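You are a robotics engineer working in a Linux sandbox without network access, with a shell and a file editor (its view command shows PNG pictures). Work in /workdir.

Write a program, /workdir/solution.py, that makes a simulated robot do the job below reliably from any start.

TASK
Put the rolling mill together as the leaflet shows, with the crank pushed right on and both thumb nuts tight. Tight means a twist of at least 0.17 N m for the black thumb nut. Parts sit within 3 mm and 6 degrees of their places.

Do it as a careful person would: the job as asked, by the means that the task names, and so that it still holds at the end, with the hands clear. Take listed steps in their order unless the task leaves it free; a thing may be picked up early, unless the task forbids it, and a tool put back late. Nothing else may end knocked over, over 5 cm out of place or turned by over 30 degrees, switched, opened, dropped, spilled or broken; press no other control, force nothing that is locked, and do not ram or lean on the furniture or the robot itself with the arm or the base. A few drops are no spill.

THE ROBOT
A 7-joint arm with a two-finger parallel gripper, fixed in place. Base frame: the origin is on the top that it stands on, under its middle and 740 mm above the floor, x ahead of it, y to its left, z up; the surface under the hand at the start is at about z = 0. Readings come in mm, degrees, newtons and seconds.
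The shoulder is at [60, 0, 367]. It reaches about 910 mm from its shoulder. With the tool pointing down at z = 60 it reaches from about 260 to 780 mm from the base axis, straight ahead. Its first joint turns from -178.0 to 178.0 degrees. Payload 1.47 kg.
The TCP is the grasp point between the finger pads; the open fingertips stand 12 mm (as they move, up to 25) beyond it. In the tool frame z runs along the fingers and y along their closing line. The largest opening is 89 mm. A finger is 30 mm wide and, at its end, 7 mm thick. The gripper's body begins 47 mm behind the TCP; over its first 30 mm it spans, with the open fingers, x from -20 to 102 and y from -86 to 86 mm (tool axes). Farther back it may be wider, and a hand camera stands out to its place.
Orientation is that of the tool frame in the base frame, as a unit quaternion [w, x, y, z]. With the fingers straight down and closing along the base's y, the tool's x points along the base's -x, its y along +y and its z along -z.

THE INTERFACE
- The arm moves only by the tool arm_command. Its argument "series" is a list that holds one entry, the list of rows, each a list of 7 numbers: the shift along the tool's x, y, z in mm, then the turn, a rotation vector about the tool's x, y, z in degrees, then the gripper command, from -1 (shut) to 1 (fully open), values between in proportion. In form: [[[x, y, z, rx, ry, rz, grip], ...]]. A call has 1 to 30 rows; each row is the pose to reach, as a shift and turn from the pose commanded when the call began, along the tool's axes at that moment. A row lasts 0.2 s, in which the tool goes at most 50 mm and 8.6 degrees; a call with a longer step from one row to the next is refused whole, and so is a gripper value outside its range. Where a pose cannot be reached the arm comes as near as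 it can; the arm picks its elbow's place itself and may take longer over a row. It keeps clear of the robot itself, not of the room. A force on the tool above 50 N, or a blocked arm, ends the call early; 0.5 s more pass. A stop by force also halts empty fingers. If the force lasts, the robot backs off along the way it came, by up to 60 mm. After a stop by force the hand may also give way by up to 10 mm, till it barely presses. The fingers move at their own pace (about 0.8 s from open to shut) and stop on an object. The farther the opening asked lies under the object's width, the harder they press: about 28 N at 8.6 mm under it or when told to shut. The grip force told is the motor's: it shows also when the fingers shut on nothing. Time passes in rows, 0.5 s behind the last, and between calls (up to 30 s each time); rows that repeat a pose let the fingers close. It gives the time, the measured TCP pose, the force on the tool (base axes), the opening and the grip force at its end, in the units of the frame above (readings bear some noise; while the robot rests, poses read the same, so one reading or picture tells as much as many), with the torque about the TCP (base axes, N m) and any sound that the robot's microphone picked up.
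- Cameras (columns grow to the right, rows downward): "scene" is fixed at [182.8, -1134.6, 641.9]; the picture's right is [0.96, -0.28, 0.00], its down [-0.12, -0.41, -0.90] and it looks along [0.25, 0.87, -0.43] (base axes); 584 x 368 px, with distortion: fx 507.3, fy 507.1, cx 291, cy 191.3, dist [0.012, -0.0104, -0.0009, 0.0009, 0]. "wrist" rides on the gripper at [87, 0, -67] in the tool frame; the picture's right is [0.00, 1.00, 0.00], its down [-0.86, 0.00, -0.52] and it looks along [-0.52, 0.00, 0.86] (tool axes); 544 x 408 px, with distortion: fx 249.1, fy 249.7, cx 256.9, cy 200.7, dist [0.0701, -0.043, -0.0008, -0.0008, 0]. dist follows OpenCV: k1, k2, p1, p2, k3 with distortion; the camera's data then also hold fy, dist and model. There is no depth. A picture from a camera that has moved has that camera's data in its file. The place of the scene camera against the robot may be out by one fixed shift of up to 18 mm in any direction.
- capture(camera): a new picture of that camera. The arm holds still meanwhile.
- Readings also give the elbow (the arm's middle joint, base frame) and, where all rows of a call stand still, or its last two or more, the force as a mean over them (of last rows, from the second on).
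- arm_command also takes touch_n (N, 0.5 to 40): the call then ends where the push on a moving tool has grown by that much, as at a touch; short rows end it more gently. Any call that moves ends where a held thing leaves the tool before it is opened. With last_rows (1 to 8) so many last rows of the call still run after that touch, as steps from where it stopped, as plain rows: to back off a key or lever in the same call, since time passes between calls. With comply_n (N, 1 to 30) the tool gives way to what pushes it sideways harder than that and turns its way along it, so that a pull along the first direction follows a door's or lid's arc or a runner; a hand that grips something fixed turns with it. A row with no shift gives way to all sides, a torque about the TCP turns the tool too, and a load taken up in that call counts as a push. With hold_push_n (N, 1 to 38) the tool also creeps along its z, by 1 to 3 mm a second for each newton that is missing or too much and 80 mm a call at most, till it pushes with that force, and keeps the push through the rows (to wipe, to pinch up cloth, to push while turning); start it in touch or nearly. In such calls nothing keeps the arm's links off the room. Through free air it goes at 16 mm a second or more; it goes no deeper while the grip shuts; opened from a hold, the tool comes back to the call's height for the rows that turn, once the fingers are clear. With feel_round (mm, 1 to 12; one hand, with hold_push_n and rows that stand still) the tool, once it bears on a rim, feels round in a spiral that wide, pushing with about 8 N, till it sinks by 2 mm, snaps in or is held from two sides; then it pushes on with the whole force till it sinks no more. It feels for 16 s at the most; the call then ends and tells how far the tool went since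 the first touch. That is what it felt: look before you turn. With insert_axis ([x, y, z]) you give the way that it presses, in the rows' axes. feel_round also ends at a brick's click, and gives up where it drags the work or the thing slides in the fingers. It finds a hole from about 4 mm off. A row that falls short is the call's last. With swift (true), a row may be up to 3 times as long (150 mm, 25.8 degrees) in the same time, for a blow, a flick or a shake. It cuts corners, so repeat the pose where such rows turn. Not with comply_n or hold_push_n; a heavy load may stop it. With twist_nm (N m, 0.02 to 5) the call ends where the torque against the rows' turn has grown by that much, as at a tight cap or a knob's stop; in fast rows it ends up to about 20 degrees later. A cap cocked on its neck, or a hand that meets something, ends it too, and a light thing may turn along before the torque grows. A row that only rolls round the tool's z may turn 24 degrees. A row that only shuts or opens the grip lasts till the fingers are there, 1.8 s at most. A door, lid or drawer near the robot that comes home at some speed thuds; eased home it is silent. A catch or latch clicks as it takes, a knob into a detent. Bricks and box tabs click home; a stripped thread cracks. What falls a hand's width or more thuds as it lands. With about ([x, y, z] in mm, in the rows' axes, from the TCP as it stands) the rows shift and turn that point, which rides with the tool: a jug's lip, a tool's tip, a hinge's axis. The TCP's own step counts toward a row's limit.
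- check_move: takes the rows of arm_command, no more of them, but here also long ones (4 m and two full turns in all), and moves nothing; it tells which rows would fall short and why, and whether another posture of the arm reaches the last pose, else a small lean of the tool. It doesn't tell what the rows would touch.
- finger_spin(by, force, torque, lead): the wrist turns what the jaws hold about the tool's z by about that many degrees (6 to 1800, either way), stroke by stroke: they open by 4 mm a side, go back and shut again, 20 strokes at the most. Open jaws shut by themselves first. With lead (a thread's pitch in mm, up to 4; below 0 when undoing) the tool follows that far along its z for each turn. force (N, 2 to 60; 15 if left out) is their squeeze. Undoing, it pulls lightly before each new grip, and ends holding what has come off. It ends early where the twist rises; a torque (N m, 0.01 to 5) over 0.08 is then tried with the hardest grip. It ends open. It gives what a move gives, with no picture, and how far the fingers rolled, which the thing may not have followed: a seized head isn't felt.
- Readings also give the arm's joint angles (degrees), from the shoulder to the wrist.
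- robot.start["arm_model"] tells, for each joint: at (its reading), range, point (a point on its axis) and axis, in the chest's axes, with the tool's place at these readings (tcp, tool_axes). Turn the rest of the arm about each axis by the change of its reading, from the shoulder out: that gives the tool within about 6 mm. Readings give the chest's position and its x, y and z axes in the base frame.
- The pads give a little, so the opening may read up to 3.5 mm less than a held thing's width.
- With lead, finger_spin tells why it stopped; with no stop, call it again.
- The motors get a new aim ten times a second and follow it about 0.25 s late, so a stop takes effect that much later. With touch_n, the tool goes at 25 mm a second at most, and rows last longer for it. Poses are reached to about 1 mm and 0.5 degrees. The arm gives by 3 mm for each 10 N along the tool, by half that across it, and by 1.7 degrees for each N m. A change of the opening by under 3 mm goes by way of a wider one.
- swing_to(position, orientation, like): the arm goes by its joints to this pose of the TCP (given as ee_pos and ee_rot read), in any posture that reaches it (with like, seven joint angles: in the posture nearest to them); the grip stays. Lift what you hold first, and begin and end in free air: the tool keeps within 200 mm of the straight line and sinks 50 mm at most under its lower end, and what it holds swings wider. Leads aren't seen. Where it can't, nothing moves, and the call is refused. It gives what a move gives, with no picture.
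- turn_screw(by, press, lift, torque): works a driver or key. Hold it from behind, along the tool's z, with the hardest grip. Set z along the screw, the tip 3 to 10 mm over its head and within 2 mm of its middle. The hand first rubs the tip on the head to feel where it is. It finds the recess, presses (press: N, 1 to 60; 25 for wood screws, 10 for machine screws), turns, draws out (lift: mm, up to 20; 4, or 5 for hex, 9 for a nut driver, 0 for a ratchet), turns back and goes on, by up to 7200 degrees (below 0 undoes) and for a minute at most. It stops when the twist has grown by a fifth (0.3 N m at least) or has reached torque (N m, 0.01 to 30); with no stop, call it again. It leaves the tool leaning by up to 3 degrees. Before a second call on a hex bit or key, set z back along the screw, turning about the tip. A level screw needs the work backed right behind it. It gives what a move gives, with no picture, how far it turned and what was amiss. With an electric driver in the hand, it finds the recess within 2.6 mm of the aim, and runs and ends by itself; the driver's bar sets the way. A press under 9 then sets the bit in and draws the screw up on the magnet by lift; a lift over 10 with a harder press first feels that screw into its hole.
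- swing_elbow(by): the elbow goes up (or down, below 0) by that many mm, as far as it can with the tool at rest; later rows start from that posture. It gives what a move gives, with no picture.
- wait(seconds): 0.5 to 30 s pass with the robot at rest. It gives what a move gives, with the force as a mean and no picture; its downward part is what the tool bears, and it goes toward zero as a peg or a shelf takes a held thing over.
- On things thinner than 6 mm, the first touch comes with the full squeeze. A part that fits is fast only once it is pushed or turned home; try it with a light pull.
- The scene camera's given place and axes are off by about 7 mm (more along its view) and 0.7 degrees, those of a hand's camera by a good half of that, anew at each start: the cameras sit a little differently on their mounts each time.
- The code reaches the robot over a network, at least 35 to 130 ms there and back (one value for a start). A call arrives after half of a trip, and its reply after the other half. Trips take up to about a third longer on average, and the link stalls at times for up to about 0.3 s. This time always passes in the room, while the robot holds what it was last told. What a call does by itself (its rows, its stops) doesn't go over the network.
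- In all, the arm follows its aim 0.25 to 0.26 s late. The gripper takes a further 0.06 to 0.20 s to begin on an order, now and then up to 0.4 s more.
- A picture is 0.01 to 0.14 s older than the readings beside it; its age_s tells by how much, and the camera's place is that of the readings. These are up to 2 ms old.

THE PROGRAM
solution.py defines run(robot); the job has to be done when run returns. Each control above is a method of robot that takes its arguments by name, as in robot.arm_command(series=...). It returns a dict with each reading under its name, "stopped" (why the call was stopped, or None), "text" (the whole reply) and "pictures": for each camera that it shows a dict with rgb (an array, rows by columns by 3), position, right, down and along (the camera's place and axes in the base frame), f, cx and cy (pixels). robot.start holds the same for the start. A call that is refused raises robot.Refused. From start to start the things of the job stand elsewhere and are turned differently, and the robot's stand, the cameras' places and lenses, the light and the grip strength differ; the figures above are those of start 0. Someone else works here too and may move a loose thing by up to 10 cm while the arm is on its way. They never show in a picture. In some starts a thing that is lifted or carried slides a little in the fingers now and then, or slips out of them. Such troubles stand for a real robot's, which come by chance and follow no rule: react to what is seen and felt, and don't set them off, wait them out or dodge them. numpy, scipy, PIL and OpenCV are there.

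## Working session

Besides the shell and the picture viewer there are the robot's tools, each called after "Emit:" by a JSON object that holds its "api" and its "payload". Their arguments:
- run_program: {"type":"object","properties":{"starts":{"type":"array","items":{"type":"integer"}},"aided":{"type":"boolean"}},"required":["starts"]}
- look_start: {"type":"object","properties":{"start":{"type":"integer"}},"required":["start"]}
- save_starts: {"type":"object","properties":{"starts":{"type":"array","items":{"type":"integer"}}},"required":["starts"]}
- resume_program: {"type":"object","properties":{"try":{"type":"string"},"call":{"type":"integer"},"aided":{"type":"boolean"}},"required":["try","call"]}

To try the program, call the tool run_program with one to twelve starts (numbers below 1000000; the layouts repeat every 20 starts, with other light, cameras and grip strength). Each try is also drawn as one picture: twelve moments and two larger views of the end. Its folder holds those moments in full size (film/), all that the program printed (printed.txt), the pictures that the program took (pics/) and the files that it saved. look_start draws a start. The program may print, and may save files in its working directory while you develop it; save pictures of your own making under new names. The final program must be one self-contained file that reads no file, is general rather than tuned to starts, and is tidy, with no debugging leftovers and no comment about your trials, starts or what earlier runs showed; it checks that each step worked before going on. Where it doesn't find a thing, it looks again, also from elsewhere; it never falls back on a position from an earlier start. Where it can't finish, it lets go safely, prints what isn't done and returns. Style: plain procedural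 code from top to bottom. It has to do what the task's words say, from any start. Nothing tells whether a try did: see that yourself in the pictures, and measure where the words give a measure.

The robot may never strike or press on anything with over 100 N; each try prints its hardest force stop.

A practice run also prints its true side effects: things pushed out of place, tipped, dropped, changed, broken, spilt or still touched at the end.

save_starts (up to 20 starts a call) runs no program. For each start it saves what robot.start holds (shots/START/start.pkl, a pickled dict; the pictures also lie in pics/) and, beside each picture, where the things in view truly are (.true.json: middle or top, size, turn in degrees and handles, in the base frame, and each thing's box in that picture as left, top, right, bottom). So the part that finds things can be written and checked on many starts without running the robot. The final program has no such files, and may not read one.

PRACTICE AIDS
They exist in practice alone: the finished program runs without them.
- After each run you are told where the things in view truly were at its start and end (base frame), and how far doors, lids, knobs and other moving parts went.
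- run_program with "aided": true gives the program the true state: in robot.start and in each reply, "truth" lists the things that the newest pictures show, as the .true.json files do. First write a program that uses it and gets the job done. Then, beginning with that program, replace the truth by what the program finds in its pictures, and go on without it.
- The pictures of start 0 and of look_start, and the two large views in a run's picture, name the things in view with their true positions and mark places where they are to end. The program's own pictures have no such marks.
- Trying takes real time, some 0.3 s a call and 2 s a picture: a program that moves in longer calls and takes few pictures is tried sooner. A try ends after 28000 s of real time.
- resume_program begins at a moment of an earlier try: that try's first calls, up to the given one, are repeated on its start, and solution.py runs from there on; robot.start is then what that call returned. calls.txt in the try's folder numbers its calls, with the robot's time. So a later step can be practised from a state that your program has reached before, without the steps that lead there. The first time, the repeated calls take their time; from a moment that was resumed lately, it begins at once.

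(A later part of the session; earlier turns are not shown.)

```bash
cd /workdir && cat src/i_job.py
```

```text
# --------------------------------------------------------------- the steps

def make_step(kind, x, y, z, mouth):
    """A part's seat in the frame's axes, the way that leads clear of it, and how far out on that way it first meets its guide."""
    rise = 162 - z - MODELS[kind]["corners"][:, 2].min()
    way = [X * 36, X * 36 + Z * rise / 2, X * 36 + Z * rise] if kind == "crank" else [Z * rise * share for share in (0.25, 0.5, 1)]
    return dict(kind=kind, place=shift(x, y, z), way=way, mouth=mouth)


NUT_TRAVEL = 6
STEPS = [make_step("bearing", -40, 0, 50, 76), make_step("bearing", 40, 0, 50, 76), make_step("long roller", 0, 0, 66, 28),
         make_step("bearing", -40, 0, 81, 45), make_step("bearing", 40, 0, 81, 45), make_step("grooved roller", 0, 0, 97, 28),
         make_step("pressure block", -40, 0, 112, 14), make_step("pressure block", 40, 0, 112, 14),
         make_step("guard", -63.3, 0, 12.2, 6), make_step("plate", 0, 0, 126, 22.4),
         make_step("nut", 40, 40, 136 + NUT_TRAVEL, 6.4), make_step("nut", -40, -40, 136 + NUT_TRAVEL, 6.4),
         make_step("gear", -40, 0, 136, 13.5), make_step("gear", 40, 0, 136, 13.5), make_step("handle", 0, 0, 136, 13.5),
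         make_step("crank", 64.5, 0, 66, 28)]


def seat_of(step):
    return known("frame")["pose"] @ step["place"]


def way_of(step):
    return [known("frame")["pose"][:3, :3] @ shifted for shifted in step["way"]]


def seats(step, others, choice=None):
    return holds_at(step["kind"], like_poses(step["kind"], seat_of(step)), way_of(step), others, choice)


def sits(part, step):
    kind, pose, seat = part["kind"], part["pose"], seat_of(step)
    if kind in ROUND:
        angle = angle_between(pose[:3, :3] @ ROUND[kind], seat[:3, :3] @ ROUND[kind])
    else:
        angle = min(differ(pose, like)[1] for like in like_poses(kind, seat))
    log(f"  sits {(inverse(seat) @ pose)[:3, 3].round(1)} {angle:.1f}") if differ(pose, seat)[0] < 30 else 0  #dev
    return differ(pose, seat)[0] < 2.7 and angle < 5.5


def move_mill(change):
    for thing in things:
        if thing.get("seated"):
            thing["pose"] = change @ thing["pose"]


def sight_mill(picture, kind="frame"):
    """Follow the mill's small shifts by one of its big parts."""
    anchor = known(kind)
    screens = screens_for(anchor)
    pose = refine(kind, anchor["pose"], [picture], ON_TABLE, (4, 2.5, 1.5, 1), screens, most=600)
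    merit = agreement(kind, pose, [picture], screens, 0.15)
    log(f"  {kind} merit {merit:.2f} moved {(inverse(anchor['pose']) @ pose)[:2, 3].round(1)} {yaw_of(inverse(anchor['pose']) @ pose):.1f}")  #dev
    if merit < 0.33 or differ(pose, anchor["pose"])[0] > 6:
        known("frame")["sure"] = False
        raise Trouble("the mill isn't where it was")
    if differ(pose, anchor["pose"])[0] < 3.5:
        pose = refine(kind, anchor["pose"], [picture], np.array([0.3, 0.3, 0, 0, 0, 0.2]), (3, 2, 1.5, 1), screens, most=600)
        log(f"   firm {(inverse(anchor['pose']) @ pose)[:2, 3].round(1)} {yaw_of(inverse(anchor['pose']) @ pose):.1f}")  #dev
    move_mill(pose @ inverse(anchor["pose"]))


def find_mill_again():
    frame = known("frame")
    views = views_of(centre_of(frame), 3, 340, 100)
    found = find_frame(views)
    starts = [frame["pose"]] + ([] if found is None else [found, found @ turn(Z * 180)])
    poses = [refine("frame", start, views, ON_TABLE, (5, 3, 2, 1.5, 1), most=600) for start in starts]
    merits = [agreement("frame", pose, views) - differ(pose, frame["pose"])[1] / 1500 for pose in poses]
    log("  mill again", np.round(merits, 2), [np.round(differ(pose, frame["pose"]), 1) for pose in poses])  #dev
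    if max(merits) < 0.2:
        raise Trouble("the mill isn't to be seen")
    move_mill(poses[np.argmax(merits)] @ inverse(frame["pose"]))
    frame["sure"] = True


def locate(step):
    """A loose part for a step, with its pose well known; None if there is none to be found."""
    kind, arcs = step["kind"], ARCS * 2
    for _ in range(12):
        loose = [thing for thing in things if thing["kind"] == kind and not thing.get("seated")]
        part = max(loose, key=lambda part: (bool(part.get("handled")), part["sure"], part["merit"]), default=None)
        if part and part["sure"]:
            return part
        if part:
            if not examine(part) and part["merit"] > 0.45:
                hunt(kind, centre_of(part))
        elif arcs:
            middle = centre_of(known("frame"))
            adopt(find_parts(sweep(*arcs.pop(0)), [kind], middle, 560), middle)


def plan_move(part, step):
    """The hold for picking a part up, and the poses to put it down in first if no one grasp takes it to its seat."""
    kind, others, lift = part["kind"], besides(part), LIFT
    if distances(MODELS[kind], part["pose"][None], MODELS["frame"], known("frame")["pose"])[0] < 6 and centre_of(part)[2] > 30:
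        lift = way_of(step) if differ(part["pose"], seat_of(step))[0] < step["mouth"] else [Z * 20, Z * 50, Z * (185 - centre_of(part)[2])]
    lying, seated = holds_at(kind, like_poses(kind, part["pose"]), lift, others), seats(step, others)
    direct = choose_grasp(lying, seated)
    if direct and direct[0]["cost"] < 7:
        return direct[0], []
    aside = resting_places(part, MODELS[kind]["rests"][:1])
    for _ in range(12):
        second = choose_grasp(aside, seated)
        if not second or direct and direct[0]["cost"] < second[0]["cost"] + 3:
            break
        first = choose_grasp(lying, holds_at(kind, like_poses(kind, second[0]["pose"]), LIFT, others))
        if first:
            return first[0], [first[1]["pose"]]
        aside["costs"][:, second[0]["column"]] = aside["guesses"][:, second[0]["column"]] = np.inf
    if direct:
        return direct[0], []
    first = choose_grasp(lying, resting_places(part, MODELS[kind]["rests"]))
    if not first:
        part["sure"] = False
        failures.append((kind, centre_of(part)))
        raise Trouble("no way to grasp it")
    return first[0], [first[1]["pose"]]


def press(outward, force, **options):
    follow([now["aim"]] * 2, hold_push_n=force, insert_axis=(-outward @ now["aim"][:3, :3]).tolist(), **options)


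def insert(step, hold):
    """Bring the held part over its seat, set it in by feel, and look whether it sits."""
    part, kind = now["held"], step["kind"]
    like = inverse(seat_of(step)) @ hold["pose"]
    travel(shift(*hold["way"][-1]) @ hold["pose"] @ inverse(part["grip"]), hold["clear_posture"])
    picture = snap()
    note("hover", picture)  #dev
    if measure_grip(picture):
        raise Trouble("it slid in the fingers")
    sight_mill(picture, "plate" if kind in ("gear", "handle") else "frame")
    part["tries"] += 1
    goal, outward = seat_of(step) @ like @ inverse(part["grip"]), unit(way_of(step)[0])
    mouth = shift(*outward * (step["mouth"] + 4)) @ goal
    corner = [shift(*way_of(step)[0]) @ goal] * (kind == "crank")
    now["retreat"] = [*corner, now["aim"]]
    for pose in [*corner, mouth]:
        straight(pose, pace=20)
    base = now["force"]  #dev
    short = feel_toward(goal, outward, [step["mouth"], 0], 8, 10)
    log(f"  insert off {(inverse(seat_of(step)) @ (now['tool'] - goal))[:3, 3].round(1)} {bool(now['stopped'])} force {((now['force'] - base) @ seat_of(step)[:3, :3]).round(1)} gap {now['gap']}")  #dev
    for _ in range(3):
        if short > 2:
            press(outward, 12, feel_round=3)
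            short = (now["tool"] - goal)[:3, 3] @ outward
            log("  feel:", now["stopped"], (inverse(seat_of(step)) @ (now['tool'] - goal))[:3, 3].round(1), ((now['force'] - base) @ seat_of(step)[:3, :3]).round(1), now["text"].count("heard") and now["text"].split("heard")[1])  #dev
            note("feel", snap())  #dev
    if short > min(5, step["mouth"] - 3) or short < -7:
        raise Trouble("it won't go in")
    let_go(hold)
    part["pose"] = seat_of(step) @ like
    picture, screens = snap(), screens_for(part)
    note("after", picture)  #dev
    pose = refine(kind, part["pose"], [picture], np.array([1, 1, 1, 3, 3, 3]) + 4 * np.r_[np.abs(step["way"][0]) > 0, 0, 0, 0], screens=screens, axes=seat_of(step)[:3, :3])
    merit = agreement(kind, pose, [picture], screens, 0.2)
    log(f"  after merit {merit:.2f}")  #dev
    part["sure"] = merit > 0.3 and sits(dict(part, pose=pose), step)
    if not part["sure"] and not examine(part) and abs(short) < 2:
        things.append(dict(part, sure=True))


def get_clear(step):
    """After a trouble: draw back, and look for what was dropped or moved."""
    part, place = now["held"], now["tool"][:3, 3]
    if part and abs(now["gap"] - part["gap"]) > 4:
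        now["held"] = None
        set_fingers(0)
        part.update(gap=now["gap"], width=round(now["gap"]), tries=np.inf)
        now["held"] = part if now["gap"] > 3 else None
    draw_back()
    if not known("frame")["sure"]:
        find_mill_again()
    if part and not now["held"]:
        hunt(step["kind"], place, [seat_of(step)])


def fit(step):
    """Get a part onto its seat, with new attempts where something goes wrong."""
    for _ in range(20):
        try:
            get_clear(step)
            if now["held"]:
                holds = now["held"]["tries"] < 2 and choose_grasp(seats(step, things, present_grasp()))
                if holds:
                    insert(step, holds[0])
                else:
                    put_down()
                continue
            part = locate(step)
            if not part:
                break
            if sits(part, step):
                part["seated"] = True
                return part
            hold, aside = plan_move(part, step)
            log(f" {step['kind']} aside={bool(aside)} cost {hold['cost']:.1f} lean {angle_between((hold['pose'] @ inverse(hold['grip']))[:3, 2], -Z):.0f} call {now['robot'].calls} t={now['clock']:.0f}")  #dev
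            pick(part, hold)
            if aside:
                put_down(aside)
        except (Trouble, now["robot"].Refused) as trouble:
            print(f"{step['kind']}: {trouble}")
    raise Trouble(f"the {step['kind']} couldn't be fitted")


def spin_nut(tool, loosen):
    """Come down round a nut and turn it till the twist is well over what is asked. True if it got there."""
    now["retreat"] = [now["aim"]]
    straight(tool @ shift(z=-20), pace=22)
    if feel_toward(tool, Z, [], 6, 0) > 2.5:
        raise Trouble("the fingers met something")
    for by in [-240] * loosen + [1800] * 3:
        reply = reading(now["robot"].finger_spin(by=by, force=15, torque=0.26 if by > 0 else 0.4, lead=float(np.sign(by))))
        now.update(aim=now["tool"], opening=now["gap"])
        log("  spin", reply["clock"], (inverse(tool) @ now['tool'])[:3, 3].round(1), reply["fingers rolled"], reply["strokes"], reply["stopped"], now["text"].count("heard") and now["text"].split("heard")[1])  #dev
        if now["stopped"] and by > 0:
            break
    tight = "torque asked for" in (now["stopped"] or "")
    set_fingers(max(now["gap"], 36))
    now["retreat"] = [now["aim"] @ shift(z=-back) for back in (10, 22, 40, STAND_OFF)]
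    draw_back()
    return tight


def tighten(nut, step):
    """Screw down a nut that has been set on its stud, and see that it bears on the plate."""
    spin, tight = one_grasp(shift(z=10.5) @ turn(X * 180) @ shift(z=4.5 - fingertip(25)), 25), False
    for attempt in range(5):
        try:
            get_clear(step)
            holds = choose_grasp(holds_at("nut", like_poses("nut", nut["pose"]), LIFT[:1], besides(nut), spin))
            if not holds:
                break
            tool = holds[0]["pose"] @ inverse(holds[0]["grip"])
            travel(tool @ shift(z=-STAND_OFF), holds[0]["back_posture"], holds[0]["opening"])
            picture, screens, before = snap(), screens_for(nut), nut["pose"]
            note("nut", picture)  #dev
            sight_mill(picture)
            poses = [refine("nut", shift(z=-down) @ seat_of(step), [picture], np.r_[0, 0, 9, 0, 0, 0], screens=screens) for down in (0, 3, 6)]
            nut["pose"] = max(poses, key=lambda pose: agreement("nut", pose, [picture], screens))
            rise = (nut["pose"] - seat_of(step))[2, 3] + NUT_TRAVEL
            log(f"  nut rise {rise:.1f} merit {agreement('nut', nut['pose'], [picture], screens):.2f} tight {tight}")  #dev
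            if tight and rise < 2.5:
                return
            tight = spin_nut(shift(*(nut["pose"] - before)[:3, 3]) @ tool, loosen=tight)
        except (Trouble, now["robot"].Refused) as trouble:
            print(f"nut: {trouble}")
    raise Trouble("a nut couldn't be tightened")


def survey():
    """Find the frame, the easel, the trays and the parts, and the camera's true seat on the hand."""
    del things[1:]
    take_posture()
    pictures = [snap()]
    now["white"] = white_of(pictures)
    for arc in ARCS:
        pictures += sweep(*arc)
        pose = find_frame(pictures)
        if pose is not None:
            break
    else:
        raise Trouble("the frame isn't to be found")
    frame = dict(kind="frame", pose=pose, seated=True, sure=True)
    frame["pose"] = refine("frame", pose, best_views(pictures, centre_of(frame), 8), ON_TABLE, (4, 3, 2, 1.5), calibrate=True)
    things.append(frame)
    things.append(find_easel(pictures))
    pictures += views_of(centre_of(frame), 4, 260, 85)
    views = best_views(pictures, centre_of(frame), 10)
    pose = max([frame["pose"], frame["pose"] @ turn(Z * 180)], key=lambda pose: agreement("frame", pose, views))
    frame["pose"] = refine("frame", pose, views, ON_TABLE, (4, 3, 2, 1.5, 1, 1), calibrate=True, most=600)
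    log(f"frame {frame['pose'][:2, 3].round(1)} {yaw_of(frame['pose']):.1f} merit {agreement('frame', frame['pose'], views):.2f} easel {things[2]['merit']:.2f} mount {now['mount'][:3, 3].round(1)} {turn_of(now['mount']).round(2)} white {now['white'].round(2)}")  #dev
    if agreement("frame", frame["pose"], views) < 0.3:
        raise Trouble("the frame isn't clearly seen")
    places = list(plain_oblongs(pictures, 276, 250, 2))
    for place in sorted(places, key=lambda place: differ(place, now["tool"])[0]):
        pictures += views_of(place[:3, 3], 2, 330, 100)
    things.extend(find_trays(pictures, places))
    for part in find_parts(pictures, WANTED, centre_of(frame), 560):
        kind = part["kind"]
        if sum(thing["kind"] == kind for thing in things) < WANTED[kind]:
            part["sure"] = part["merit"] > 0.5 and rested(kind, part["pose"]) is not None and (part["pose"][2, 2] > 0.9 or "roller" in kind)
            things.append(part)
    log("found", " ".join(f"{t['kind'][:4]} {t['merit']:.2f}{'' if t.get('sure', 1) else '?'}" for t in things[2:]))  #dev


def withdraw():
    """Put down what is still held, and raise the hand clear of everything."""
    if now["held"] and now["gap"] < 3:
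        now["held"] = None
    draw_back()
    if now["held"]:
        put_down()
    pose = upright_tool(azimuth_of(now["tool"][:3, 3]), 400, 360, 0)
    travel(pose, posture_at(pose), FULL_OPENING)


def insist(action):
    """Carry an action out, in up to three goes. True if it got done."""
    for _ in range(3):
        try:
            action()
            return True
        except (Trouble, now["robot"].Refused) as trouble:
            print(trouble)
    return False


def run(robot):
    first = dev_begin(robot)  #dev
    if first is None:  #dev
        first = 0 if insist(survey) else None  #dev
    left = STEPS[first:] if first is not None else list(STEPS)  #dev
    #final begin(robot)
    #final left = list(STEPS)
    try:
        if first is None:  #dev
        #final if not insist(survey):
            raise Trouble("the table couldn't be made out")
        while left:
            save(16 - len(left))  #dev
            part = fit(left[0])
            if part["kind"] == "nut" and os.path.exists("/workdir/my/nospin"): left.pop(0); continue  #dev
            if part["kind"] == "nut":
                tighten(part, left[0])
            left.pop(0)
    except Trouble as trouble:
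        print(f"Not done: {', '.join(step['kind'] for step in left)} ({trouble})")
    insist(withdraw)
    save("end")  #dev
```

```bash
cd /workdir && cat src/h_work.py my/devhooks.py
```

```text
# ---------------------------------------------------------------- handling

def known(kind):
    return next(thing for thing in things if thing["kind"] == kind)


def besides(part):
    return [thing for thing in things if thing is not part]


def screens_for(part):
    held = [dict(kind=now["held"]["kind"], pose=now["tool"] @ now["held"]["grip"])] if now["held"] else []
    return [t for t in besides(part) if t["kind"] != "roller tray" or "roller" in part["kind"]] + held


def feel_toward(goal, outward, marks, force, beyond=5):
    """Move along a line to just beyond the goal, slowly at the marked distances from it, till the tool
    meets something. How far short of the goal it ends."""
    places, place = [], (now["aim"] - goal)[:3, 3] @ outward
    while place > -beyond:
        ahead = [mark + 2.5 for mark in marks if mark - 3 < place] or [place]
        place = max(place - 45, min(place - 1.7, max(ahead)), -beyond)
        places.append(shift(*outward * place) @ goal)
    arrived = follow(places, touch_n=force)
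    short = (now["tool"] - goal)[:3, 3] @ outward
    if not arrived:
        now["aim"] = shift(*outward * short) @ goal
    return short


def set_fingers(opening):
    follow([now["aim"]], opening)


def rested(kind, pose):
    """The pose put flat on what lies under it, if it nearly is; else None."""
    model = MODELS[kind]
    middle = carry(pose, model["middle"])
    for rest in model["rests"]:
        up = pose[:3, :3] @ rest[2, :3]
        if kind in ROUND:
            along, rise = pose[:3, :3] @ ROUND[kind], rest[2, :3] @ ROUND[kind]
            up = rise * along + np.sqrt(max(0, 1 - rise ** 2)) * unit(Z - along[2] * along)
        flat = shift(*middle) @ turn(unit(np.cross(up, Z)) * angle_between(up, Z)) @ shift(*-middle) @ pose
        drops = floors_for(kind, middle) - carry(flat, model["corners"])[:, 2].min()
        flat = shift(z=min(drops, key=abs)) @ flat
        if np.abs(carry(flat, model["corners"]) - carry(pose, model["corners"]))[:, 2].max() < 2.4 and up[2] > 0:
            return flat


def adopt(found, place, **marks):
    """Take the likeliest of the parts found near a place into the known things."""
    part = max(found, key=lambda part: part["merit"] - np.linalg.norm((centre_of(part) - place)[:2]) / 1000, default=None)
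    if part:
        part.update(marks)
        things.append(part)
    return part


def examine(part, hints=()):
    """Look from two sides at where a part was thought to be, and put what is found there in its stead."""
    kind, place = part["kind"], centre_of(part)
    views = views_of(place, 2, 150 + 1.2 * MODELS[kind]["radius"], 70)
    note("examine", views[0]); note("examine2", views[1])  #dev
    things[:] = besides(part)
    found = find_parts(views, [kind], place, 120, closely=3, hints=[part["pose"], *hints])
    log("  examine", kind, place.round(), [(round(float(t["merit"]), 2), centre_of(t).round().tolist(), round(angle_between(t["pose"][:3, 2], Z))) for t in found[:3]])  #dev
    part = adopt([t for t in found if t["merit"] > 0.35], place, handled=part.get("handled"))
    if part:
        part["sure"] = np.linalg.norm(centre_of(part) - place) < (45 if part["merit"] > 0.5 else 15)
    else:
        failures.append((kind, place))
    return part


def hunt(kind, place, hints=()):
    """Look from all sides round a place for a part that was dropped or moved there."""
    place = np.r_[place[:2], 25]
    views = views_of(place, 4, 290, 85)
    for view in views: note("hunt", view)  #dev
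    found = find_parts(views, [kind], place, 240, closely=6, hints=hints)
    log("  hunt", kind, place.round(), [(round(float(t["merit"]), 2), centre_of(t).round().tolist(), round(angle_between(t["pose"][:3, 2], Z))) for t in found[:3]])  #dev
    adopt(found, place, handled=True)


def confirm(part, picture):
    """Sharpen a part's pose with a new picture from near by."""
    kind, screens = part["kind"], screens_for(part)
    flat = rested(kind, part["pose"])
    pose = refine(kind, part["pose"] if flat is None else flat, [picture], ON_TABLE, (5, 3, 2, 1.5, 1), screens)
    distance = differ(pose, part["pose"])[0]
    if flat is None:
        pose = refine(kind, pose, [picture] + part["views"], LOOSE, (2, 1.5, 1, 1), screens)
    merit = agreement(kind, pose, [picture], screens, 0.4)
    log(f"  confirm flat={flat is not None} merit {merit:.2f} moved {distance:.1f} {np.round(differ(pose, part['pose']), 1)} tilt {angle_between(pose[:3, 2], Z):.0f}")  #dev
    if merit < 0.33 or distance > 5:
        raise Trouble("it doesn't lie as it seemed to")
    part["pose"] = pose


def fit_in_hand(picture, pose, play):
    """How well, and in which pose, the held part fits a picture."""
    MODELS["fingers"] = make_model(finger_solids(now["gap"] + 1)[::2], spacing=9)
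    kind, tool = now["held"]["kind"], now["tool"]
    views, screens = [dict(picture, free=np.ones_like(picture["free"]))], [dict(kind="fingers", pose=tool)]
    pose = refine(kind, pose, views, np.array(play), (4, 2.5, 1.5, 1, 1), screens, axes=tool[:3, :3], most=400)
    return agreement(kind, pose, views, screens, 0.3), pose


def measure_grip(picture):
    """Read from a picture how the part sits between the fingers. True if it has slid."""
    part, tool = now["held"], now["tool"]
    before = tool @ part["grip"]
    merit, pose = fit_in_hand(picture, before, (1, 1.5, 0, 0, 0.3, 0))
    starts = [shift(z=-drop) @ tool @ turn(Y * angle) @ part["grip"] for drop in (2, 6) for angle in (-7, 0, 7)]
    other_merit, other = max((fit_in_hand(picture, start, (6, 1.5, 6, 0, 9, 0)) for start in starts), key=lambda fit: fit[0])
    slid = other_merit > merit + 0.07
    log("  grip", *[f"{m:.2f} {((carry(p, MODELS[part['kind']]['middle']) - carry(before, MODELS[part['kind']]['middle'])) @ tool[:3, :3]).round(1)} {(turn_of(p @ inverse(before)) @ tool[:3, :3])[1]:.1f}" for m, p in ((merit, pose), (other_merit, other))], "SLID" * int(slid))  #dev
    part["grip"] = inverse(tool) @ (other if slid else pose)
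    if max(merit, other_merit) < 0.22:
        part["tries"] = np.inf
        raise Trouble("it can't be made out in the fingers")
    return slid and (differ(other, before)[0] > 2.5 or differ(other, before)[1] > 3)


def reach_for(part, hold):
    """Bring the open fingers round a part, after a last look at it. The tool's pose for the grasp."""
    like = inverse(part["pose"]) @ hold["pose"]
    travel(hold["pose"] @ inverse(hold["grip"]) @ shift(z=-STAND_OFF), hold["back_posture"], hold["opening"])
    part["sure"], now["retreat"] = False, [now["aim"]]
    picture = snap()
    note("before", picture)  #dev
    confirm(part, picture)
    tool = part["pose"] @ like @ inverse(hold["grip"])
    straight(tool @ shift(z=-24), pace=22)
    if feel_toward(tool, -tool[:3, 2], [], 6, 0) > 3:
        failures.append((part["kind"], centre_of(part)))
        raise Trouble("the fingers met something")
    return tool


def pick(part, hold):
    """Grasp a part and lift it clear."""
    tool = reach_for(part, hold)
    set_fingers(0)
    log(f"  grasp off {(inverse(tool) @ now['tool'])[:3, 3].round(1)} gap {now['gap']} of {hold['width']} force {now['force']}")  #dev
    if not -4.5 < now["gap"] - hold["width"] < 2.5:
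        set_fingers(hold["opening"])
        failures.append((part["kind"], centre_of(part)))
        raise Trouble("the grasp missed")
    picture = snap()
    miss = (inverse(now["tool"]) @ tool)[:3, 3]
    things[:] = besides(part)
    part.update(grip=shift(miss[0], 0, miss[2]) @ hold["grip"], gap=now["gap"], width=hold["width"], tries=0, handled=True, views=[])
    now.update(held=part, retreat=[shift(*step) @ tool for step in hold["way"]])
    note("closed", picture)  #dev
    merit, pose = fit_in_hand(picture, now["tool"] @ part["grip"], (1, 1.5, 0, 0, 0.3, 0))
    log(f"  closed {merit:.2f} {((carry(pose, MODELS[part['kind']]['middle']) - carry(now['tool'] @ part['grip'], MODELS[part['kind']]['middle'])) @ now['tool'][:3, :3]).round(1)} {differ(pose, now['tool'] @ part['grip'])[1]:.1f}")  #dev
    part["grip"] = inverse(now["tool"]) @ pose
    draw_back()


def draw_back():
    """Leave a tight place by the way that was noted on coming in."""
    way = [now["aim"], *now["retreat"]]
    follow([pose for a, b in zip(way, way[1:]) for pose in between(a, b, 20)])
    now["retreat"] = []


def let_go(hold):
    """Open the fingers and draw them back."""
    part = now["held"]
    part["pose"] = now["tool"] @ part["grip"]
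    things.append(part)
    now.update(held=None, retreat=[now["aim"] @ shift(z=-back) for back in (10, 22, 40, STAND_OFF)])
    set_fingers(hold["opening"])
    draw_back()


def present_grasp():
    return one_grasp(inverse(now["held"]["grip"]), now["held"]["width"])


def put_down(poses=()):
    """Set the held part down in one of the poses, or else wherever it can rest."""
    part = now["held"]
    holds = poses and choose_grasp(holds_at(part["kind"], poses, LIFT, things, present_grasp()))
    holds = holds or choose_grasp(resting_places(part, MODELS[part["kind"]]["rests"], present_grasp()))
    if not holds:
        raise Trouble("no place to put it down")
    tool = holds[0]["pose"] @ inverse(part["grip"])
    travel(shift(*LIFT[-1]) @ tool, holds[0]["clear_posture"])
    now["retreat"] = [now["aim"]]
    note("aside", snap())  #dev
    straight(shift(z=22) @ tool, pace=25)
    short = feel_toward(tool, Z, [], 4, 8)
    log(f"  put down short {short:.1f} {bool(now['stopped'])} force {now['force']}")  #dev
    let_go(holds[0])
    part.update(pose=holds[0]["pose"], sure=abs(short) < 3.5 and part["tries"] == 0, merit=1)


def free_spots(part, count):
    """Level places on the table or a tray, in easy reach and far from all other things."""
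    trays = [t for t in things if "tray" in t["kind"]]
    outline_points = np.vstack([carry(t["pose"], MODELS[t["kind"]]["corners"]) for t in trays + [known("frame")]])
    hull = ConvexHull(outline_points[:, :2]).equations
    spots = np.array([upright_tool(azimuth, radius, 4, 0)[:3, 3] for azimuth in range(-90, 91, 3) for radius in range(300, 601, 20)])
    on_tray = np.max([inside(t, spots) for t in trays], 0) > 0
    rim = np.min([np.abs((np.abs(carry(inverse(t["pose"]), spots)[:, :2]) - MODELS[t["kind"]]["half"][:2]).max(1)) for t in trays], 0)
    rim = np.where(on_tray, rim, np.minimum(rim, -(spots[:, :2] @ hull[:, :2].T + hull[:, 2]).max(1)))
    clear = np.full(len(spots), 130.0)
    for thing in besides(part):
        skin = carry(thing["pose"], MODELS[thing["kind"]]["skin"])
        skin = skin[skin[:, 2] > 9]
        if len(skin):
            clear = np.minimum(clear, np.where(inside(thing, spots + 10 * Z) > 0, 0, KDTree(skin[:, :2]).query(spots[:, :2])[0]))
    merits = np.minimum(clear, rim - MODELS[part["kind"]]["half"][:2].max() + 95) - np.abs(np.linalg.norm((spots - now["shoulder"])[:, :2], axis=1) - 430) / 5
    merits[rim < 25] = -np.inf
    chosen = []
    for _ in range(count):
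        best = merits.argmax()
        chosen.append(np.r_[spots[best, :2], 8 * on_tray[best]])
        merits[np.linalg.norm(spots - spots[best], axis=1) < 70] = -np.inf
    return chosen


LIFT = [Z * 20, Z * 60]


def resting_places(part, rests, choice=None):
    """The table of grasps on a part that rests on a free spot; upright is liked best."""
    model = MODELS[part["kind"]]
    poses = [shift(*spot) @ turn(Z * yaw) @ shift(*-carry(rest, model["middle"])[:2], -carry(rest, model["corners"])[:, 2].min()) @ rest
             for spot in free_spots(part, 2) for rest in rests for yaw in range(0, 360, 30)]
    table = holds_at(part["kind"], poses, LIFT, besides(part), choice)
    for name in ("costs", "guesses"):
        table[name] += [angle_between(pose[:3, 2], Z) / 10 for pose in poses]
    return table


# dev hooks
import os, pickle, time, builtins


def log(*a):
    with open("log.txt", "a") as f:
        builtins.print(*a, file=f)


def print(*a):
    log("!!", *a)
    if "NOT DONE" in str(a[0]).upper() or os.path.exists("/workdir/my/loud"):
        builtins.print(*a, flush=True)


class Counted:
    def __init__(s, robot, calls):
        s.robot, s.calls, s.Refused, s.start = robot, calls, robot.Refused, robot.start
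        s.cmd = None

    def __getattr__(s, name):
        def call(**k):
            s.calls += 1
            r = getattr(s.robot, name)(**k)
            if "clock" in r:
                now["clock"], now["text"] = r["clock"], r["text"]
            extra = ""
            if "ee_pos" in r:
                w, x, y, z = r["ee_rot"]
                T = shift(*r["ee_pos"]); T[:3, :3] = Rotation.from_quat([x, y, z, w]).as_matrix()
                if name == "arm_command" and not r["stopped"] and s.cmd is not None and set(k) <= {"series", "touch_n"}:
                    row = k["series"][0][-1]
                    s.cmd = s.cmd @ shift(*row[:3]) @ turn(np.array(row[3:6]))
                    extra = f"ERR {(T - s.cmd)[:3, 3].round(2).tolist()} {turn_of(T @ inverse(s.cmd)).round(2).tolist()} "
                else:
                    s.cmd = T
            with open("trace.txt", "a") as f:
                f.write(extra)
                f.write(f"{s.calls} {name} { {a: b for a, b in k.items() if a != 'series'} } rows={len(k['series'][0]) if 'series' in k else 0} | " + r["text"].replace("\n", " | ")[:700] + "\n")
            return r
        return call


def slim(x):
    if isinstance(x, dict):
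        return {k: slim(v) for k, v in x.items() if k not in ("shades", "grain", "paints", "robot", "tools", "guesses")}
    return [slim(v) for v in x] if isinstance(x, list) else x


def lean(t):
    return {k: v for k, v in t.items() if k != "views"}


def note(tag, picture):
    pickle.dump(dict(tag=tag, picture=slim(picture), things=[lean(t) for t in things], tool=now["tool"], gap=now["gap"], mount=now["mount"], white=now["white"],
                     held=now["held"] and lean(now["held"])), open(f"note_{now['robot'].calls:04d}_{tag}.pkl", "wb"))


def save(tag):
    pickle.dump(dict(now=slim(now), things=slim(things), calls=now["robot"].calls, tag=tag, failures=failures), open(f"state_{tag}_{now['robot'].calls}.pkl", "wb"))


def dev_begin(robot):
    if os.path.exists("/workdir/my/resume.txt"):
        state = pickle.load(open(open("/workdir/my/resume.txt").read().strip(), "rb"))
        now.update(state["now"], robot=Counted(robot, state["calls"]))
        things[:] = state["things"]
        reading(robot.start)
        now.setdefault("retreat", []); known("frame").setdefault("seated", True); known("frame").setdefault("sure", True)
        for t in things: t.setdefault("sure", False)
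        failures[:] = state.get("failures", [])
        now["aim"] = now["tool"]
        return state["tag"]
    begin(Counted(robot, 0))
    now["clock"] = 0
```

```bash
cd /workdir && cat src/a_head.py src/e_arm.py src/f_look.py src/g_plan.py
```

```text
"""Put the rolling mill together as its leaflet shows.

Lengths are in mm and angles in degrees. A pose is a 4x4 matrix. Every part is
a small model of convex solids; its pose is measured by laying the model's
edges over pictures of the hand camera.
"""
import functools
import itertools

import cv2
import numpy as np
from scipy import ndimage
from scipy.spatial import ConvexHull, KDTree
from scipy.spatial.transform import Rotation


# ---------------------------------------------------------------- geometry

X, Y, Z = np.eye(3)
inverse = np.linalg.inv


def unit(v):
    v = np.asarray(v, float)
    return v / (np.linalg.norm(v, axis=-1, keepdims=True) + 1e-12)


def shift(x=0.0, y=0.0, z=0.0):
    pose = np.eye(4)
    pose[:3, 3] = x, y, z
    return pose


def turn(vector):
    pose = np.eye(4)
    pose[:3, :3] = Rotation.from_rotvec(vector, degrees=True).as_matrix()
    return pose


def carry(pose, points):
    return np.asarray(points, float) @ pose[:3, :3].T + pose[:3, 3]


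def turn_of(pose):
    return Rotation.from_matrix(pose[:3, :3]).as_rotvec(degrees=True)


def yaw_of(pose):
    return np.degrees(np.arctan2(pose[1, 0], pose[0, 0]))


def angle_between(a, b):
    return np.degrees(np.arccos(np.clip(unit(a) @ unit(b), -1, 1)))


def part_of(step, share):
    return shift(*step[:3, 3] * share) @ turn(turn_of(step) * share)


def differ(a, b):
    """Distance and angle between two poses."""
    return np.linalg.norm(a[:3, 3] - b[:3, 3]), np.linalg.norm(turn_of(inverse(a) @ b))


# --------------------------------------------------------------------- arm

class Trouble(Exception):
    """A step could not be done as planned."""


def reading(reply):
    """Keep what a reply tells about the arm."""
    w, x, y, z = reply["ee_rot"]
    tool = shift(*reply["ee_pos"] - now["bias"])
    tool[:3, :3] = Rotation.from_quat([x, y, z, w]).as_matrix()
    now.update(tool=tool, gap=reply["finger_gap"], joints=np.array(reply["joint angles"], float), elbow=reply["elbow"],
               force=np.array(reply.get("mean force", reply["ft_force"]), float), stopped=reply["stopped"])
    return reply


def arm_poses(joints):
    """For rows of joint angles: the tool's poses, and each joint's point and axis."""
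    arm = now["arm"]
    chain = np.tile(now["chest"], (len(joints), 1, 1))
    points, axes = [], []
    for i, (point, axis) in enumerate(zip(np.array(arm["point"]), unit(arm["axis"]))):
        points.append(chain[:, :3, :3] @ point + chain[:, :3, 3])
        axes.append(chain[:, :3, :3] @ axis)
        link = np.tile(np.eye(4), (len(joints), 1, 1))
        link[:, :3, :3] = Rotation.from_rotvec(np.outer(joints[:, i] - arm["at"][i], axis), degrees=True).as_matrix()
        link[:, :3, 3] = point - link[:, :3, :3] @ point
        chain = chain @ link
    tool = shift(*arm["tcp"])
    tool[:3, :3] = np.transpose(arm["tool_axes"])
    return chain @ tool, np.stack(points, 1), np.stack(axes, 1)


def postures(poses, seed=None):
    """Joint angles for tool poses, with the elbow up, and whether each is reached with room to spare."""
    poses = np.asarray(poses)
    low, high = np.transpose(now["arm"]["range"]) + np.array([[8, 5, 110, 40, 60, 25, 7], [-8, -5, -110, -4, -60, -25, -7]])
    if seed is None:
        wrist = poses[:, :3, 3] - 247 * poses[:, :3, 2] - now["shoulder"]
        bearing = np.degrees(np.arctan2(wrist[:, 1], wrist[:, 0]))
        joints = np.tile([0.0, 15, 0, 110, 0, 55, 0], (len(poses), 1))
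        joints[:, 0] = bearing
        facing = np.degrees(np.arctan2(poses[:, 1, 0] + poses[:, 0, 1], poses[:, 0, 0] - poses[:, 1, 1]))
        joints[:, 6] = (bearing - facing + 180) % 360 - 180
    else:
        joints = np.array(np.broadcast_to(seed, (len(poses), 7)))
    for _ in range(24):
        joints = np.clip(joints, low, high)
        tools, points, axes = arm_poses(joints)
        twist = Rotation.from_matrix(poses[:, :3, :3] @ tools[:, :3, :3].transpose(0, 2, 1)).as_rotvec()
        miss = np.c_[poses[:, :3, 3] - tools[:, :3, 3], 250 * twist]
        if np.abs(miss).max() < 0.2:
            break
        rates = np.concatenate([np.cross(axes, tools[:, None, :3, 3] - points), 250 * axes], 2)
        stiffness = np.where((joints <= low) | (joints >= high), 1e3, [1, 1, 8, 1, 1, 1, 1]) * 60.0
        normal = rates @ rates.transpose(0, 2, 1) + stiffness[:, :, None] * np.eye(7)
        step = np.degrees(np.linalg.solve(normal, rates @ miss[:, :, None])[:, :, 0])
        joints = joints + step / np.maximum(1, np.abs(step).max(1, keepdims=True) / 25)
    return np.clip(joints, low, high), np.abs(miss).max(1) < 1.5


def posture_at(pose):
    return postures([pose])[0][0]


def room(poses, joints, gap, others, held=None, most=25.0):
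    """For each tool pose, how far arm, hand and held part stay from the table and other things, up to a limit."""
    poses = np.asarray(poses)
    bodies = [(hand_model(round(gap)), poses)] + ([(MODELS[held["kind"]], poses @ held["grip"])] if held else [])
    least = np.full(len(poses), float(most))
    for model, at in bodies:
        least = np.minimum(least, (at[:, 2, :3] @ model["corners"].T).min(1) + at[:, 2, 3])
        for thing in others:
            least = np.minimum(least, distances(model, at, MODELS[thing["kind"]], thing["pose"], float(most)))
    if joints is None:
        return least
    _, points, axes = arm_poses(joints)
    balls = [(poses[:, :3, 3] - back * poses[:, :3, 2], 48) for back in (200, 247)]
    balls += [(points[:, 4] - back * axes[:, 4], 62) for back in (0, 60, 120, 180, 240, 300)]
    for centres, radius in balls:
        least = np.minimum(least, centres[:, 2] - radius)
        for thing in others:
            if thing["kind"] in ("frame", "easel", "guard", "stand"):
                least = np.minimum(least, -inside(thing, centres) - radius)
    return least


def between(a, b, pace=46.0, turning=8.0):
    """Poses on the straight way from a to b, a row apart."""
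    step = inverse(a) @ b
    n = max(1, int(np.ceil(max(np.linalg.norm(step[:3, 3]) / pace, np.linalg.norm(turn_of(step)) / turning))))
    return [a @ part_of(step, k / n) for k in range(1, n + 1)]


def follow(poses, opening=None, **options):
    """Send the tool through poses, one a row. True if it got to the last one."""
    if opening is not None:
        now["opening"] = opening
    grip = float(np.clip(2 * now["opening"] / FULL_OPENING - 1, -1, 1))
    while poses:
        steps = [inverse(now["aim"]) @ pose for pose in poses[:30]]
        steps = list(itertools.takewhile(lambda step: np.linalg.norm(turn_of(step)) < 150, steps))
        rows = [[*map(float, step[:3, 3]), *map(float, turn_of(step)), grip] for step in steps]
        reading(now["robot"].arm_command(series=[rows], **options))
        now["aim"], poses = poses[len(steps) - 1], poses[len(steps):]
        slipped = now["held"] and abs(now["gap"] - now["held"]["gap"]) > 4
        if now["stopped"] or slipped or "hold_push_n" in options:
            now["aim"] = now["tool"]
        if slipped:
            raise Trouble("it slipped in the fingers or out of them")
        if now["stopped"]:
            return False
    now["aim"] = now["aim"] @ part_of(inverse(now["aim"]) @ now["tool"], 0.3)
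    return True


def straight(goal, opening=None, pace=46.0, **options):
    return follow(between(now["aim"], goal, pace), opening, **options)


def azimuth_of(point):
    return np.degrees(np.arctan2(*(point[:2] - now["shoulder"][:2])[::-1]))


def raised(pose, joints, height):
    """The posture with the tool lifted to a height, and drawn in from the ends of its reach."""
    out = (pose[:3, 3] - now["shoulder"]) * (1, 1, 0)
    lift = max(0, height - pose[2, 3])
    move = unit(out) * np.clip(np.clip(np.linalg.norm(out), 290, 700) - np.linalg.norm(out), -lift / 3, lift / 2) + lift * Z
    return postures([shift(*move) @ pose], joints)[0][0]


def way_through(stops):
    """Postures a row apart on the way through the given ones, and the tool's poses at them."""
    fine = np.vstack([np.linspace(a, b, 60, endpoint=False) for a, b in zip(stops, stops[1:])] + [stops[-1]])
    tools = arm_poses(fine)[0]
    steps = inverse(tools[:-1]) @ tools[1:]
    rows = np.maximum(np.linalg.norm(steps[:, :3, 3], axis=1) / 45, np.degrees(Rotation.from_matrix(steps[:, :3, :3]).magnitude()) / 7.8)
    clock = np.r_[0, np.cumsum(rows + 1e-9)]
    times = np.linspace(0, clock[-1], int(np.ceil(clock[-1])) + 1)
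    joints = np.transpose([np.interp(times, clock, angle) for angle in fine.T])
    return joints, arm_poses(joints)[0]


def travel(goal, joints, opening=None):
    """Take the tool to a pose by the lowest way that is free."""
    start, gap = now["aim"], now["opening"] if opening is None else opening
    gap = now["gap"] if now["held"] else gap
    first = posture_at(start)
    need = min(20, room([start, goal], np.array([first, joints]), gap, things, now["held"]).min() - 1.5)
    near = np.linalg.norm((goal - start)[:2, 3]) < 130
    best = None
    for height in [0] * int(near) + [190, 250, 320, 380, 440]:
        way, poses = way_through([first, raised(start, first, height), raised(goal, joints, height), joints])
        least = room(np.vstack([poses, arm_poses((way[1:] + way[:-1]) / 2)[0]]), np.vstack([way, (way[1:] + way[:-1]) / 2]), gap, things, now["held"]).min()
        if best is None or least > best[0]:
            best = least, poses
        if least >= need:
            break
    least, poses = best
    if least < min(need, 4):
        raise Trouble("no free way")
    before, after, n = inverse(poses[0]) @ start, inverse(poses[-1]) @ goal, len(poses) - 1
    if not follow([poses[k] @ part_of(before, 1 - k / n) @ part_of(after, k / n) for k in range(1, n + 1)], opening):
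        raise Trouble(f"stopped on the way: {now['stopped']}")
    if differ(now["tool"], goal)[0] > 6:
        swing(goal, joints)
    sag = arm_poses(joints[None])[1][0, 3, 2] - now["elbow"][2]
    if sag > 30:
        reading(now["robot"].swing_elbow(by=float(sag)))
        log(f"  ELBOW {sag:.0f} -> {arm_poses(joints[None])[1][0, 3, 2] - now['elbow'][2]:.0f} {np.round(differ(now['tool'], goal), 1)} {now['stopped']}")  #dev


def swing(goal, joints):
    """Go to a pose by the joints, which also brings the arm back to its planned posture."""
    x, y, z, w = Rotation.from_matrix(goal[:3, :3]).as_quat()
    log("SWING", np.round(differ(now["tool"], goal), 1), now["joints"].round(), joints.round())  #dev
    try:
        reading(now["robot"].swing_to(position=goal[:3, 3].tolist(), orientation=[w, x, y, z], like=joints.tolist()))
    except now["robot"].Refused as refusal:
        raise Trouble(f"the arm can't get there: {refusal}")
    now["aim"] = now["tool"]


def begin(robot):
    """Note the arm's build, and bring it, well above everything, into the elbow-up posture."""
    chest = shift(*robot.start["chest position"])
    chest[:3, :3] = np.transpose(robot.start["chest axes"])
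    arm = robot.start["arm_model"]
    now.update(robot=robot, arm=arm, chest=chest, shoulder=carry(chest, arm["point"][0]), opening=FULL_OPENING, held=None, retreat=[])
    reading(robot.start)
    now["aim"] = now["tool"]


# ----------------------------------------------------------------- looking

def snap():
    """A new picture. The camera's place also shows the steady offset of the tool's readings."""
    picture = make_picture(now["robot"].capture(camera="wrist")["pictures"]["wrist"], now["gap"])
    tool = picture["told"] @ inverse(LENS_ON_TOOL)
    now["bias"] = now["bias"] + 0.15 * (now["tool"] - tool)[:3, 3]
    now["tool"] = tool
    return picture


def upright_tool(azimuth, radius, height, twist):
    """The tool pointing down; with no twist its camera is on the side away from the robot."""
    return shift(*now["shoulder"][:2], height) @ turn(Z * azimuth) @ shift(radius) @ turn(Z * twist) @ turn(X * 180)


def take_posture():
    """Rise above everything and bring the arm into its elbow-up posture, looking back at its own base."""
    straight(shift(z=max(0, 410 - now["tool"][2, 3])) @ now["aim"])
    azimuth = azimuth_of(now["tool"][:3, 3])
    for radius in (300, 400):
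        pose = upright_tool(azimuth, radius, 400, 0)
        try:
            swing(pose, posture_at(pose))
            break
        except Trouble:
            continue
    pose = upright_tool(-35, 250, 350, 0)
    travel(pose, posture_at(pose))


ARCS = [(370, -90, range(-72, 79, 25)), (600, 0, range(70, -71, -20))]


def sweep(radius, twist, azimuths):
    """Pictures of the table from an arc that passes above the leaflet."""
    pictures = []
    for azimuth in azimuths:
        pose = upright_tool(azimuth, radius, 322, twist)
        travel(pose, posture_at(pose))
        pictures.append(snap())
    return pictures


def look_at(target, distance, earlier=(), apart=70):
    """Take a picture of a place from near by, from another side than the earlier pictures."""
    outward, screens = azimuth_of(target), [t for t in things if np.linalg.norm(centre_of(t) - target) > 12]
    around = target + 14 * np.vstack([np.eye(3), -np.eye(3)[:2]])
    poses, costs = [], []
    for bearing, slant, far in itertools.product(range(-150, 151, 30), (31.1, 47, -28), (1, 1.35)):
        lens = shift(*target) @ turn(Z * (outward + bearing)) @ turn(Y * (180 + slant)) @ turn(Z * -90) @ shift(z=-distance * far)
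        sides = [angle_between((eye_of(p) - target)[:2], (lens[:3, 3] - target)[:2]) for p in earlier]
        poses.append(lens @ inverse(LENS_ON_TOOL))
        costs.append(differ(poses[-1], now["aim"])[1] / 40 + 6 * (far - 1) + {31.1: 0, 47: 1.5, -28: 2}[slant]
                     + max(0, apart - min(sides, default=apart)) / 8 + 2 * screened(around, lens[:3, 3], screens).sum())
    joints, reached = postures(poses)
    costs = np.array(costs) + np.abs(joints[:, 6] - now["joints"][6]) / 100
    gap = now["gap"] if now["held"] else FULL_OPENING
    for k in np.flatnonzero(reached)[np.argsort(costs[reached])]:
        if room(poses[k][None], joints[k][None], gap, things, now["held"])[0] > 18:
            travel(poses[k], joints[k], None if now["held"] else gap)
            return snap()
    raise Trouble("no free view")


def views_of(place, count, distance, apart):
    """Pictures of a place from several sides."""
    views = []
    for _ in range(count):
        views.append(look_at(place, distance, views, apart))
    return views


# ------------------------------------------------------------------ grasps

# Where a part can be pinched: middle, closing line, width, and how much less it is liked.
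HOLDS = {
    "bearing": [((0, 0, 22), X, 24, 0), ((0, 0, 16), Y, 34, 2)],
    "pressure block": [((0, 0, 7), X, 24, 0), ((0, 0, 7), Y, 34, 2)],
    "long roller": [((-4, 0, 0), Y, 30, 0)],
    "grooved roller": [((-7, 0, 0), Y, 30, 0)],
    "guard": [((-1, 0, 94), Y, 44, 0), ((0, 0, 90), X, 19, 2), ((0, 0, 14), Y, 44, 3)],
    "plate": [((0, 0, 6), Y, 36, 0), ((40, 35, 6), X, 22, 3), ((40, -35, 6), X, 22, 3)],
    "nut": [((0, 0, 10.5), Y, 25, 0), ((0, 0, 7.5), Z, 15, 3)],
    "gear": [((0, 0, 6.5), Y, 48, 0)],
    "handle": [((0, 0, 30), Y, 15, 0), ((0, 0, 46), X, 56, 2)] + [((0, 0, 6.5), carry(turn(Z * a), X), 33, 2) for a in range(0, 180, 30)],
    "crank": [((0, 0, 0), X, 25, 2), ((22, 0, -39.7), Z, 14, 3)] + [((3, 0, 0), carry(turn(X * a), Y), 22, 0) for a in range(-36, 37, 18)],
}
# Where that middle lies on the pads: how far from their end, how far aside, and how much less it is liked.
PAD_SPOTS = [(7, 0, 0), (4, 0, 0.5)] + [(deep, aside * a, cost) for a in BOTH for deep, aside, cost in
                                        ((6, 6, 0.6), (3, 7, 1.3), (4.5, 10, 1.5), (3, 12, 3))]
STAND_OFF = 77
ROUND = {"long roller": X, "grooved roller": X, "nut": Z, "gear": Z}


@functools.cache
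def grasps(kind):
    """The tool's poses in a part's own axes, with the widths held and the costs."""
    tools, widths, costs = [], [], []
    for (middle, closing, width, cost), side, (deep, aside, more) in itertools.product(HOLDS[kind], BOTH, PAD_SPOTS):
        square = shift(*middle)
        ahead = X if closing[2] else -Z
        square[:3, :3] = np.transpose([np.cross(closing * side, ahead), closing * side, ahead])
        for angle in np.arange(0, 360, 10):
            tools.append(square @ turn(Y * angle) @ shift(aside, 0, deep - fingertip(width)))
            widths.append(width)
            costs.append(cost + more)
    return dict(tools=np.array(tools), widths=np.array(widths), costs=np.array(costs, float))


def one_grasp(tool, width):
    return dict(tools=tool[None], widths=np.array([width]), costs=np.zeros(1))


def like_poses(kind, pose):
    """The poses in which a part looks and works the same."""
    step = 10 if "roller" in kind else MODELS[kind]["period"] or 10
    return [pose @ turn(ROUND.get(kind, Z) * angle) for angle in range(0, 360, step)]


def holds_at(kind, poses, way, others, choice=None):
    """The table of a choice of grasps (rows) on a part at any of the poses (columns), with a first guess at their costs.
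    The way lists the shifts that take the part clear of its place."""
    sifted, slack, choice = ({0}, 1.5, choice) if choice else (set(), 0, grasps(kind))
    tools = np.array(poses)[None] @ choice["tools"][:, None]
    along, places = tools[..., :3, 2], tools[..., :3, 3]
    lean = np.degrees(np.arccos(np.clip(-along[..., 2], -1, 1)))
    wrist = places - 247 * along - now["shoulder"]
    axial = np.sum(wrist * along, -1)
    stretch = np.hypot(axial, np.linalg.norm(wrist - axial[..., None] * along, axis=-1) - 76)
    facing = np.arctan2(tools[..., 1, 0] + tools[..., 0, 1], tools[..., 0, 0] - tools[..., 1, 1])
    twist = np.abs((np.degrees(np.arctan2(wrist[..., 1], wrist[..., 0]) - facing) + 180) % 360 - 180)
    lowest = places[..., 2] + (fingertip(choice["widths"])[:, None] * along[..., 2]) - 15 * np.abs(tools[..., 2, 0])
    costs = (lean / 30) ** 2 + (twist / 160) ** 4 + (np.maximum(stretch - 600, 0) / 35) ** 2
    costs[(lean > 66) | (twist > 167) | (stretch > 644) | (lowest < 1)] = np.inf
    return dict(kind=kind, poses=poses, way=way, others=others, choice=choice, tools=tools, guesses=costs,
                costs=costs.copy(), sifted=sifted, slack=slack, tried={})


def cramped(least):
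    return np.where(least < 1.2, np.inf, np.maximum(0, 6 - least) ** 2 / 8)


def sift_holds(table, row):
    """Add to a grasp's guessed costs how cramped the shut hand is."""
    kind, width = table["kind"], table["choice"]["widths"][row]
    columns = np.flatnonzero(np.isfinite(table["costs"][row]))
    if distances(hand_model(width + 3), table["choice"]["tools"][row][None], MODELS[kind], np.eye(4), 3)[0] < 0.5:
        table["costs"][row] = np.inf
    else:
        table["costs"][row, columns] += cramped(room(table["tools"][row, columns], None, width, table["others"], most=6))
    table["sifted"].add(row)


def try_hold(table, row, column):
    """Check one entry of such a table for reach and room all the way in and out, and put its true cost in."""
    kind, tool = table["kind"], table["tools"][row, column]
    part, width = dict(kind=kind, pose=table["poses"][column]), table["choice"]["widths"][row]
    drawn = [shift(*step) @ tool for step in [(0, 0, 0), *table["way"]]]
    backs = [tool @ shift(z=-back) for back in (0, 10, 25, 50, STAND_OFF)]
    joints, reached = postures(drawn + backs)
    openings = np.minimum(width + np.array([18, 11, 6]), FULL_OPENING)
    rooms = np.zeros(len(openings))
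    if reached.all():
        rooms += [room(backs, joints[len(drawn):], opening, table["others"] + [part], most=10).min() for opening in openings]
    best = np.argmax(rooms + 0.05 * openings)
    least = min(rooms[best], room(drawn, joints[:len(drawn)], width, table["others"], most=10).min())
    table["costs"][row, column] = table["guesses"][row, column] + cramped(least + table["slack"])
    table["tried"][row, column] = dict(pose=part["pose"], grip=inverse(table["choice"]["tools"][row]), width=width,
                                       column=column, opening=openings[best], least=least, way=table["way"],
                                       clear_posture=joints[len(drawn) - 1], back_posture=joints[-1])


def choose_grasp(*tables, patience=600):
    """The best grasp that works in all the tables: its entry in each of them, or None."""
    for _ in range(patience):
        totals = tables[0]["choice"]["costs"] + sum(table["costs"].min(1) for table in tables)
        row = int(totals.argmin())
        if not np.isfinite(totals[row]):
            break
        entries = [(table, row, int(table["costs"][row].argmin())) for table in tables]
        unsifted = [table for table in tables if row not in table["sifted"]]
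        untried = [entry for entry in entries if entry[1:] not in entry[0]["tried"]]
        if unsifted:
            sift_holds(unsifted[-1], row)
        elif untried:
            try_hold(*untried[-1])
        else:
            return [dict(table["tried"][row, column], cost=totals[row]) for table, row, column in entries]
```

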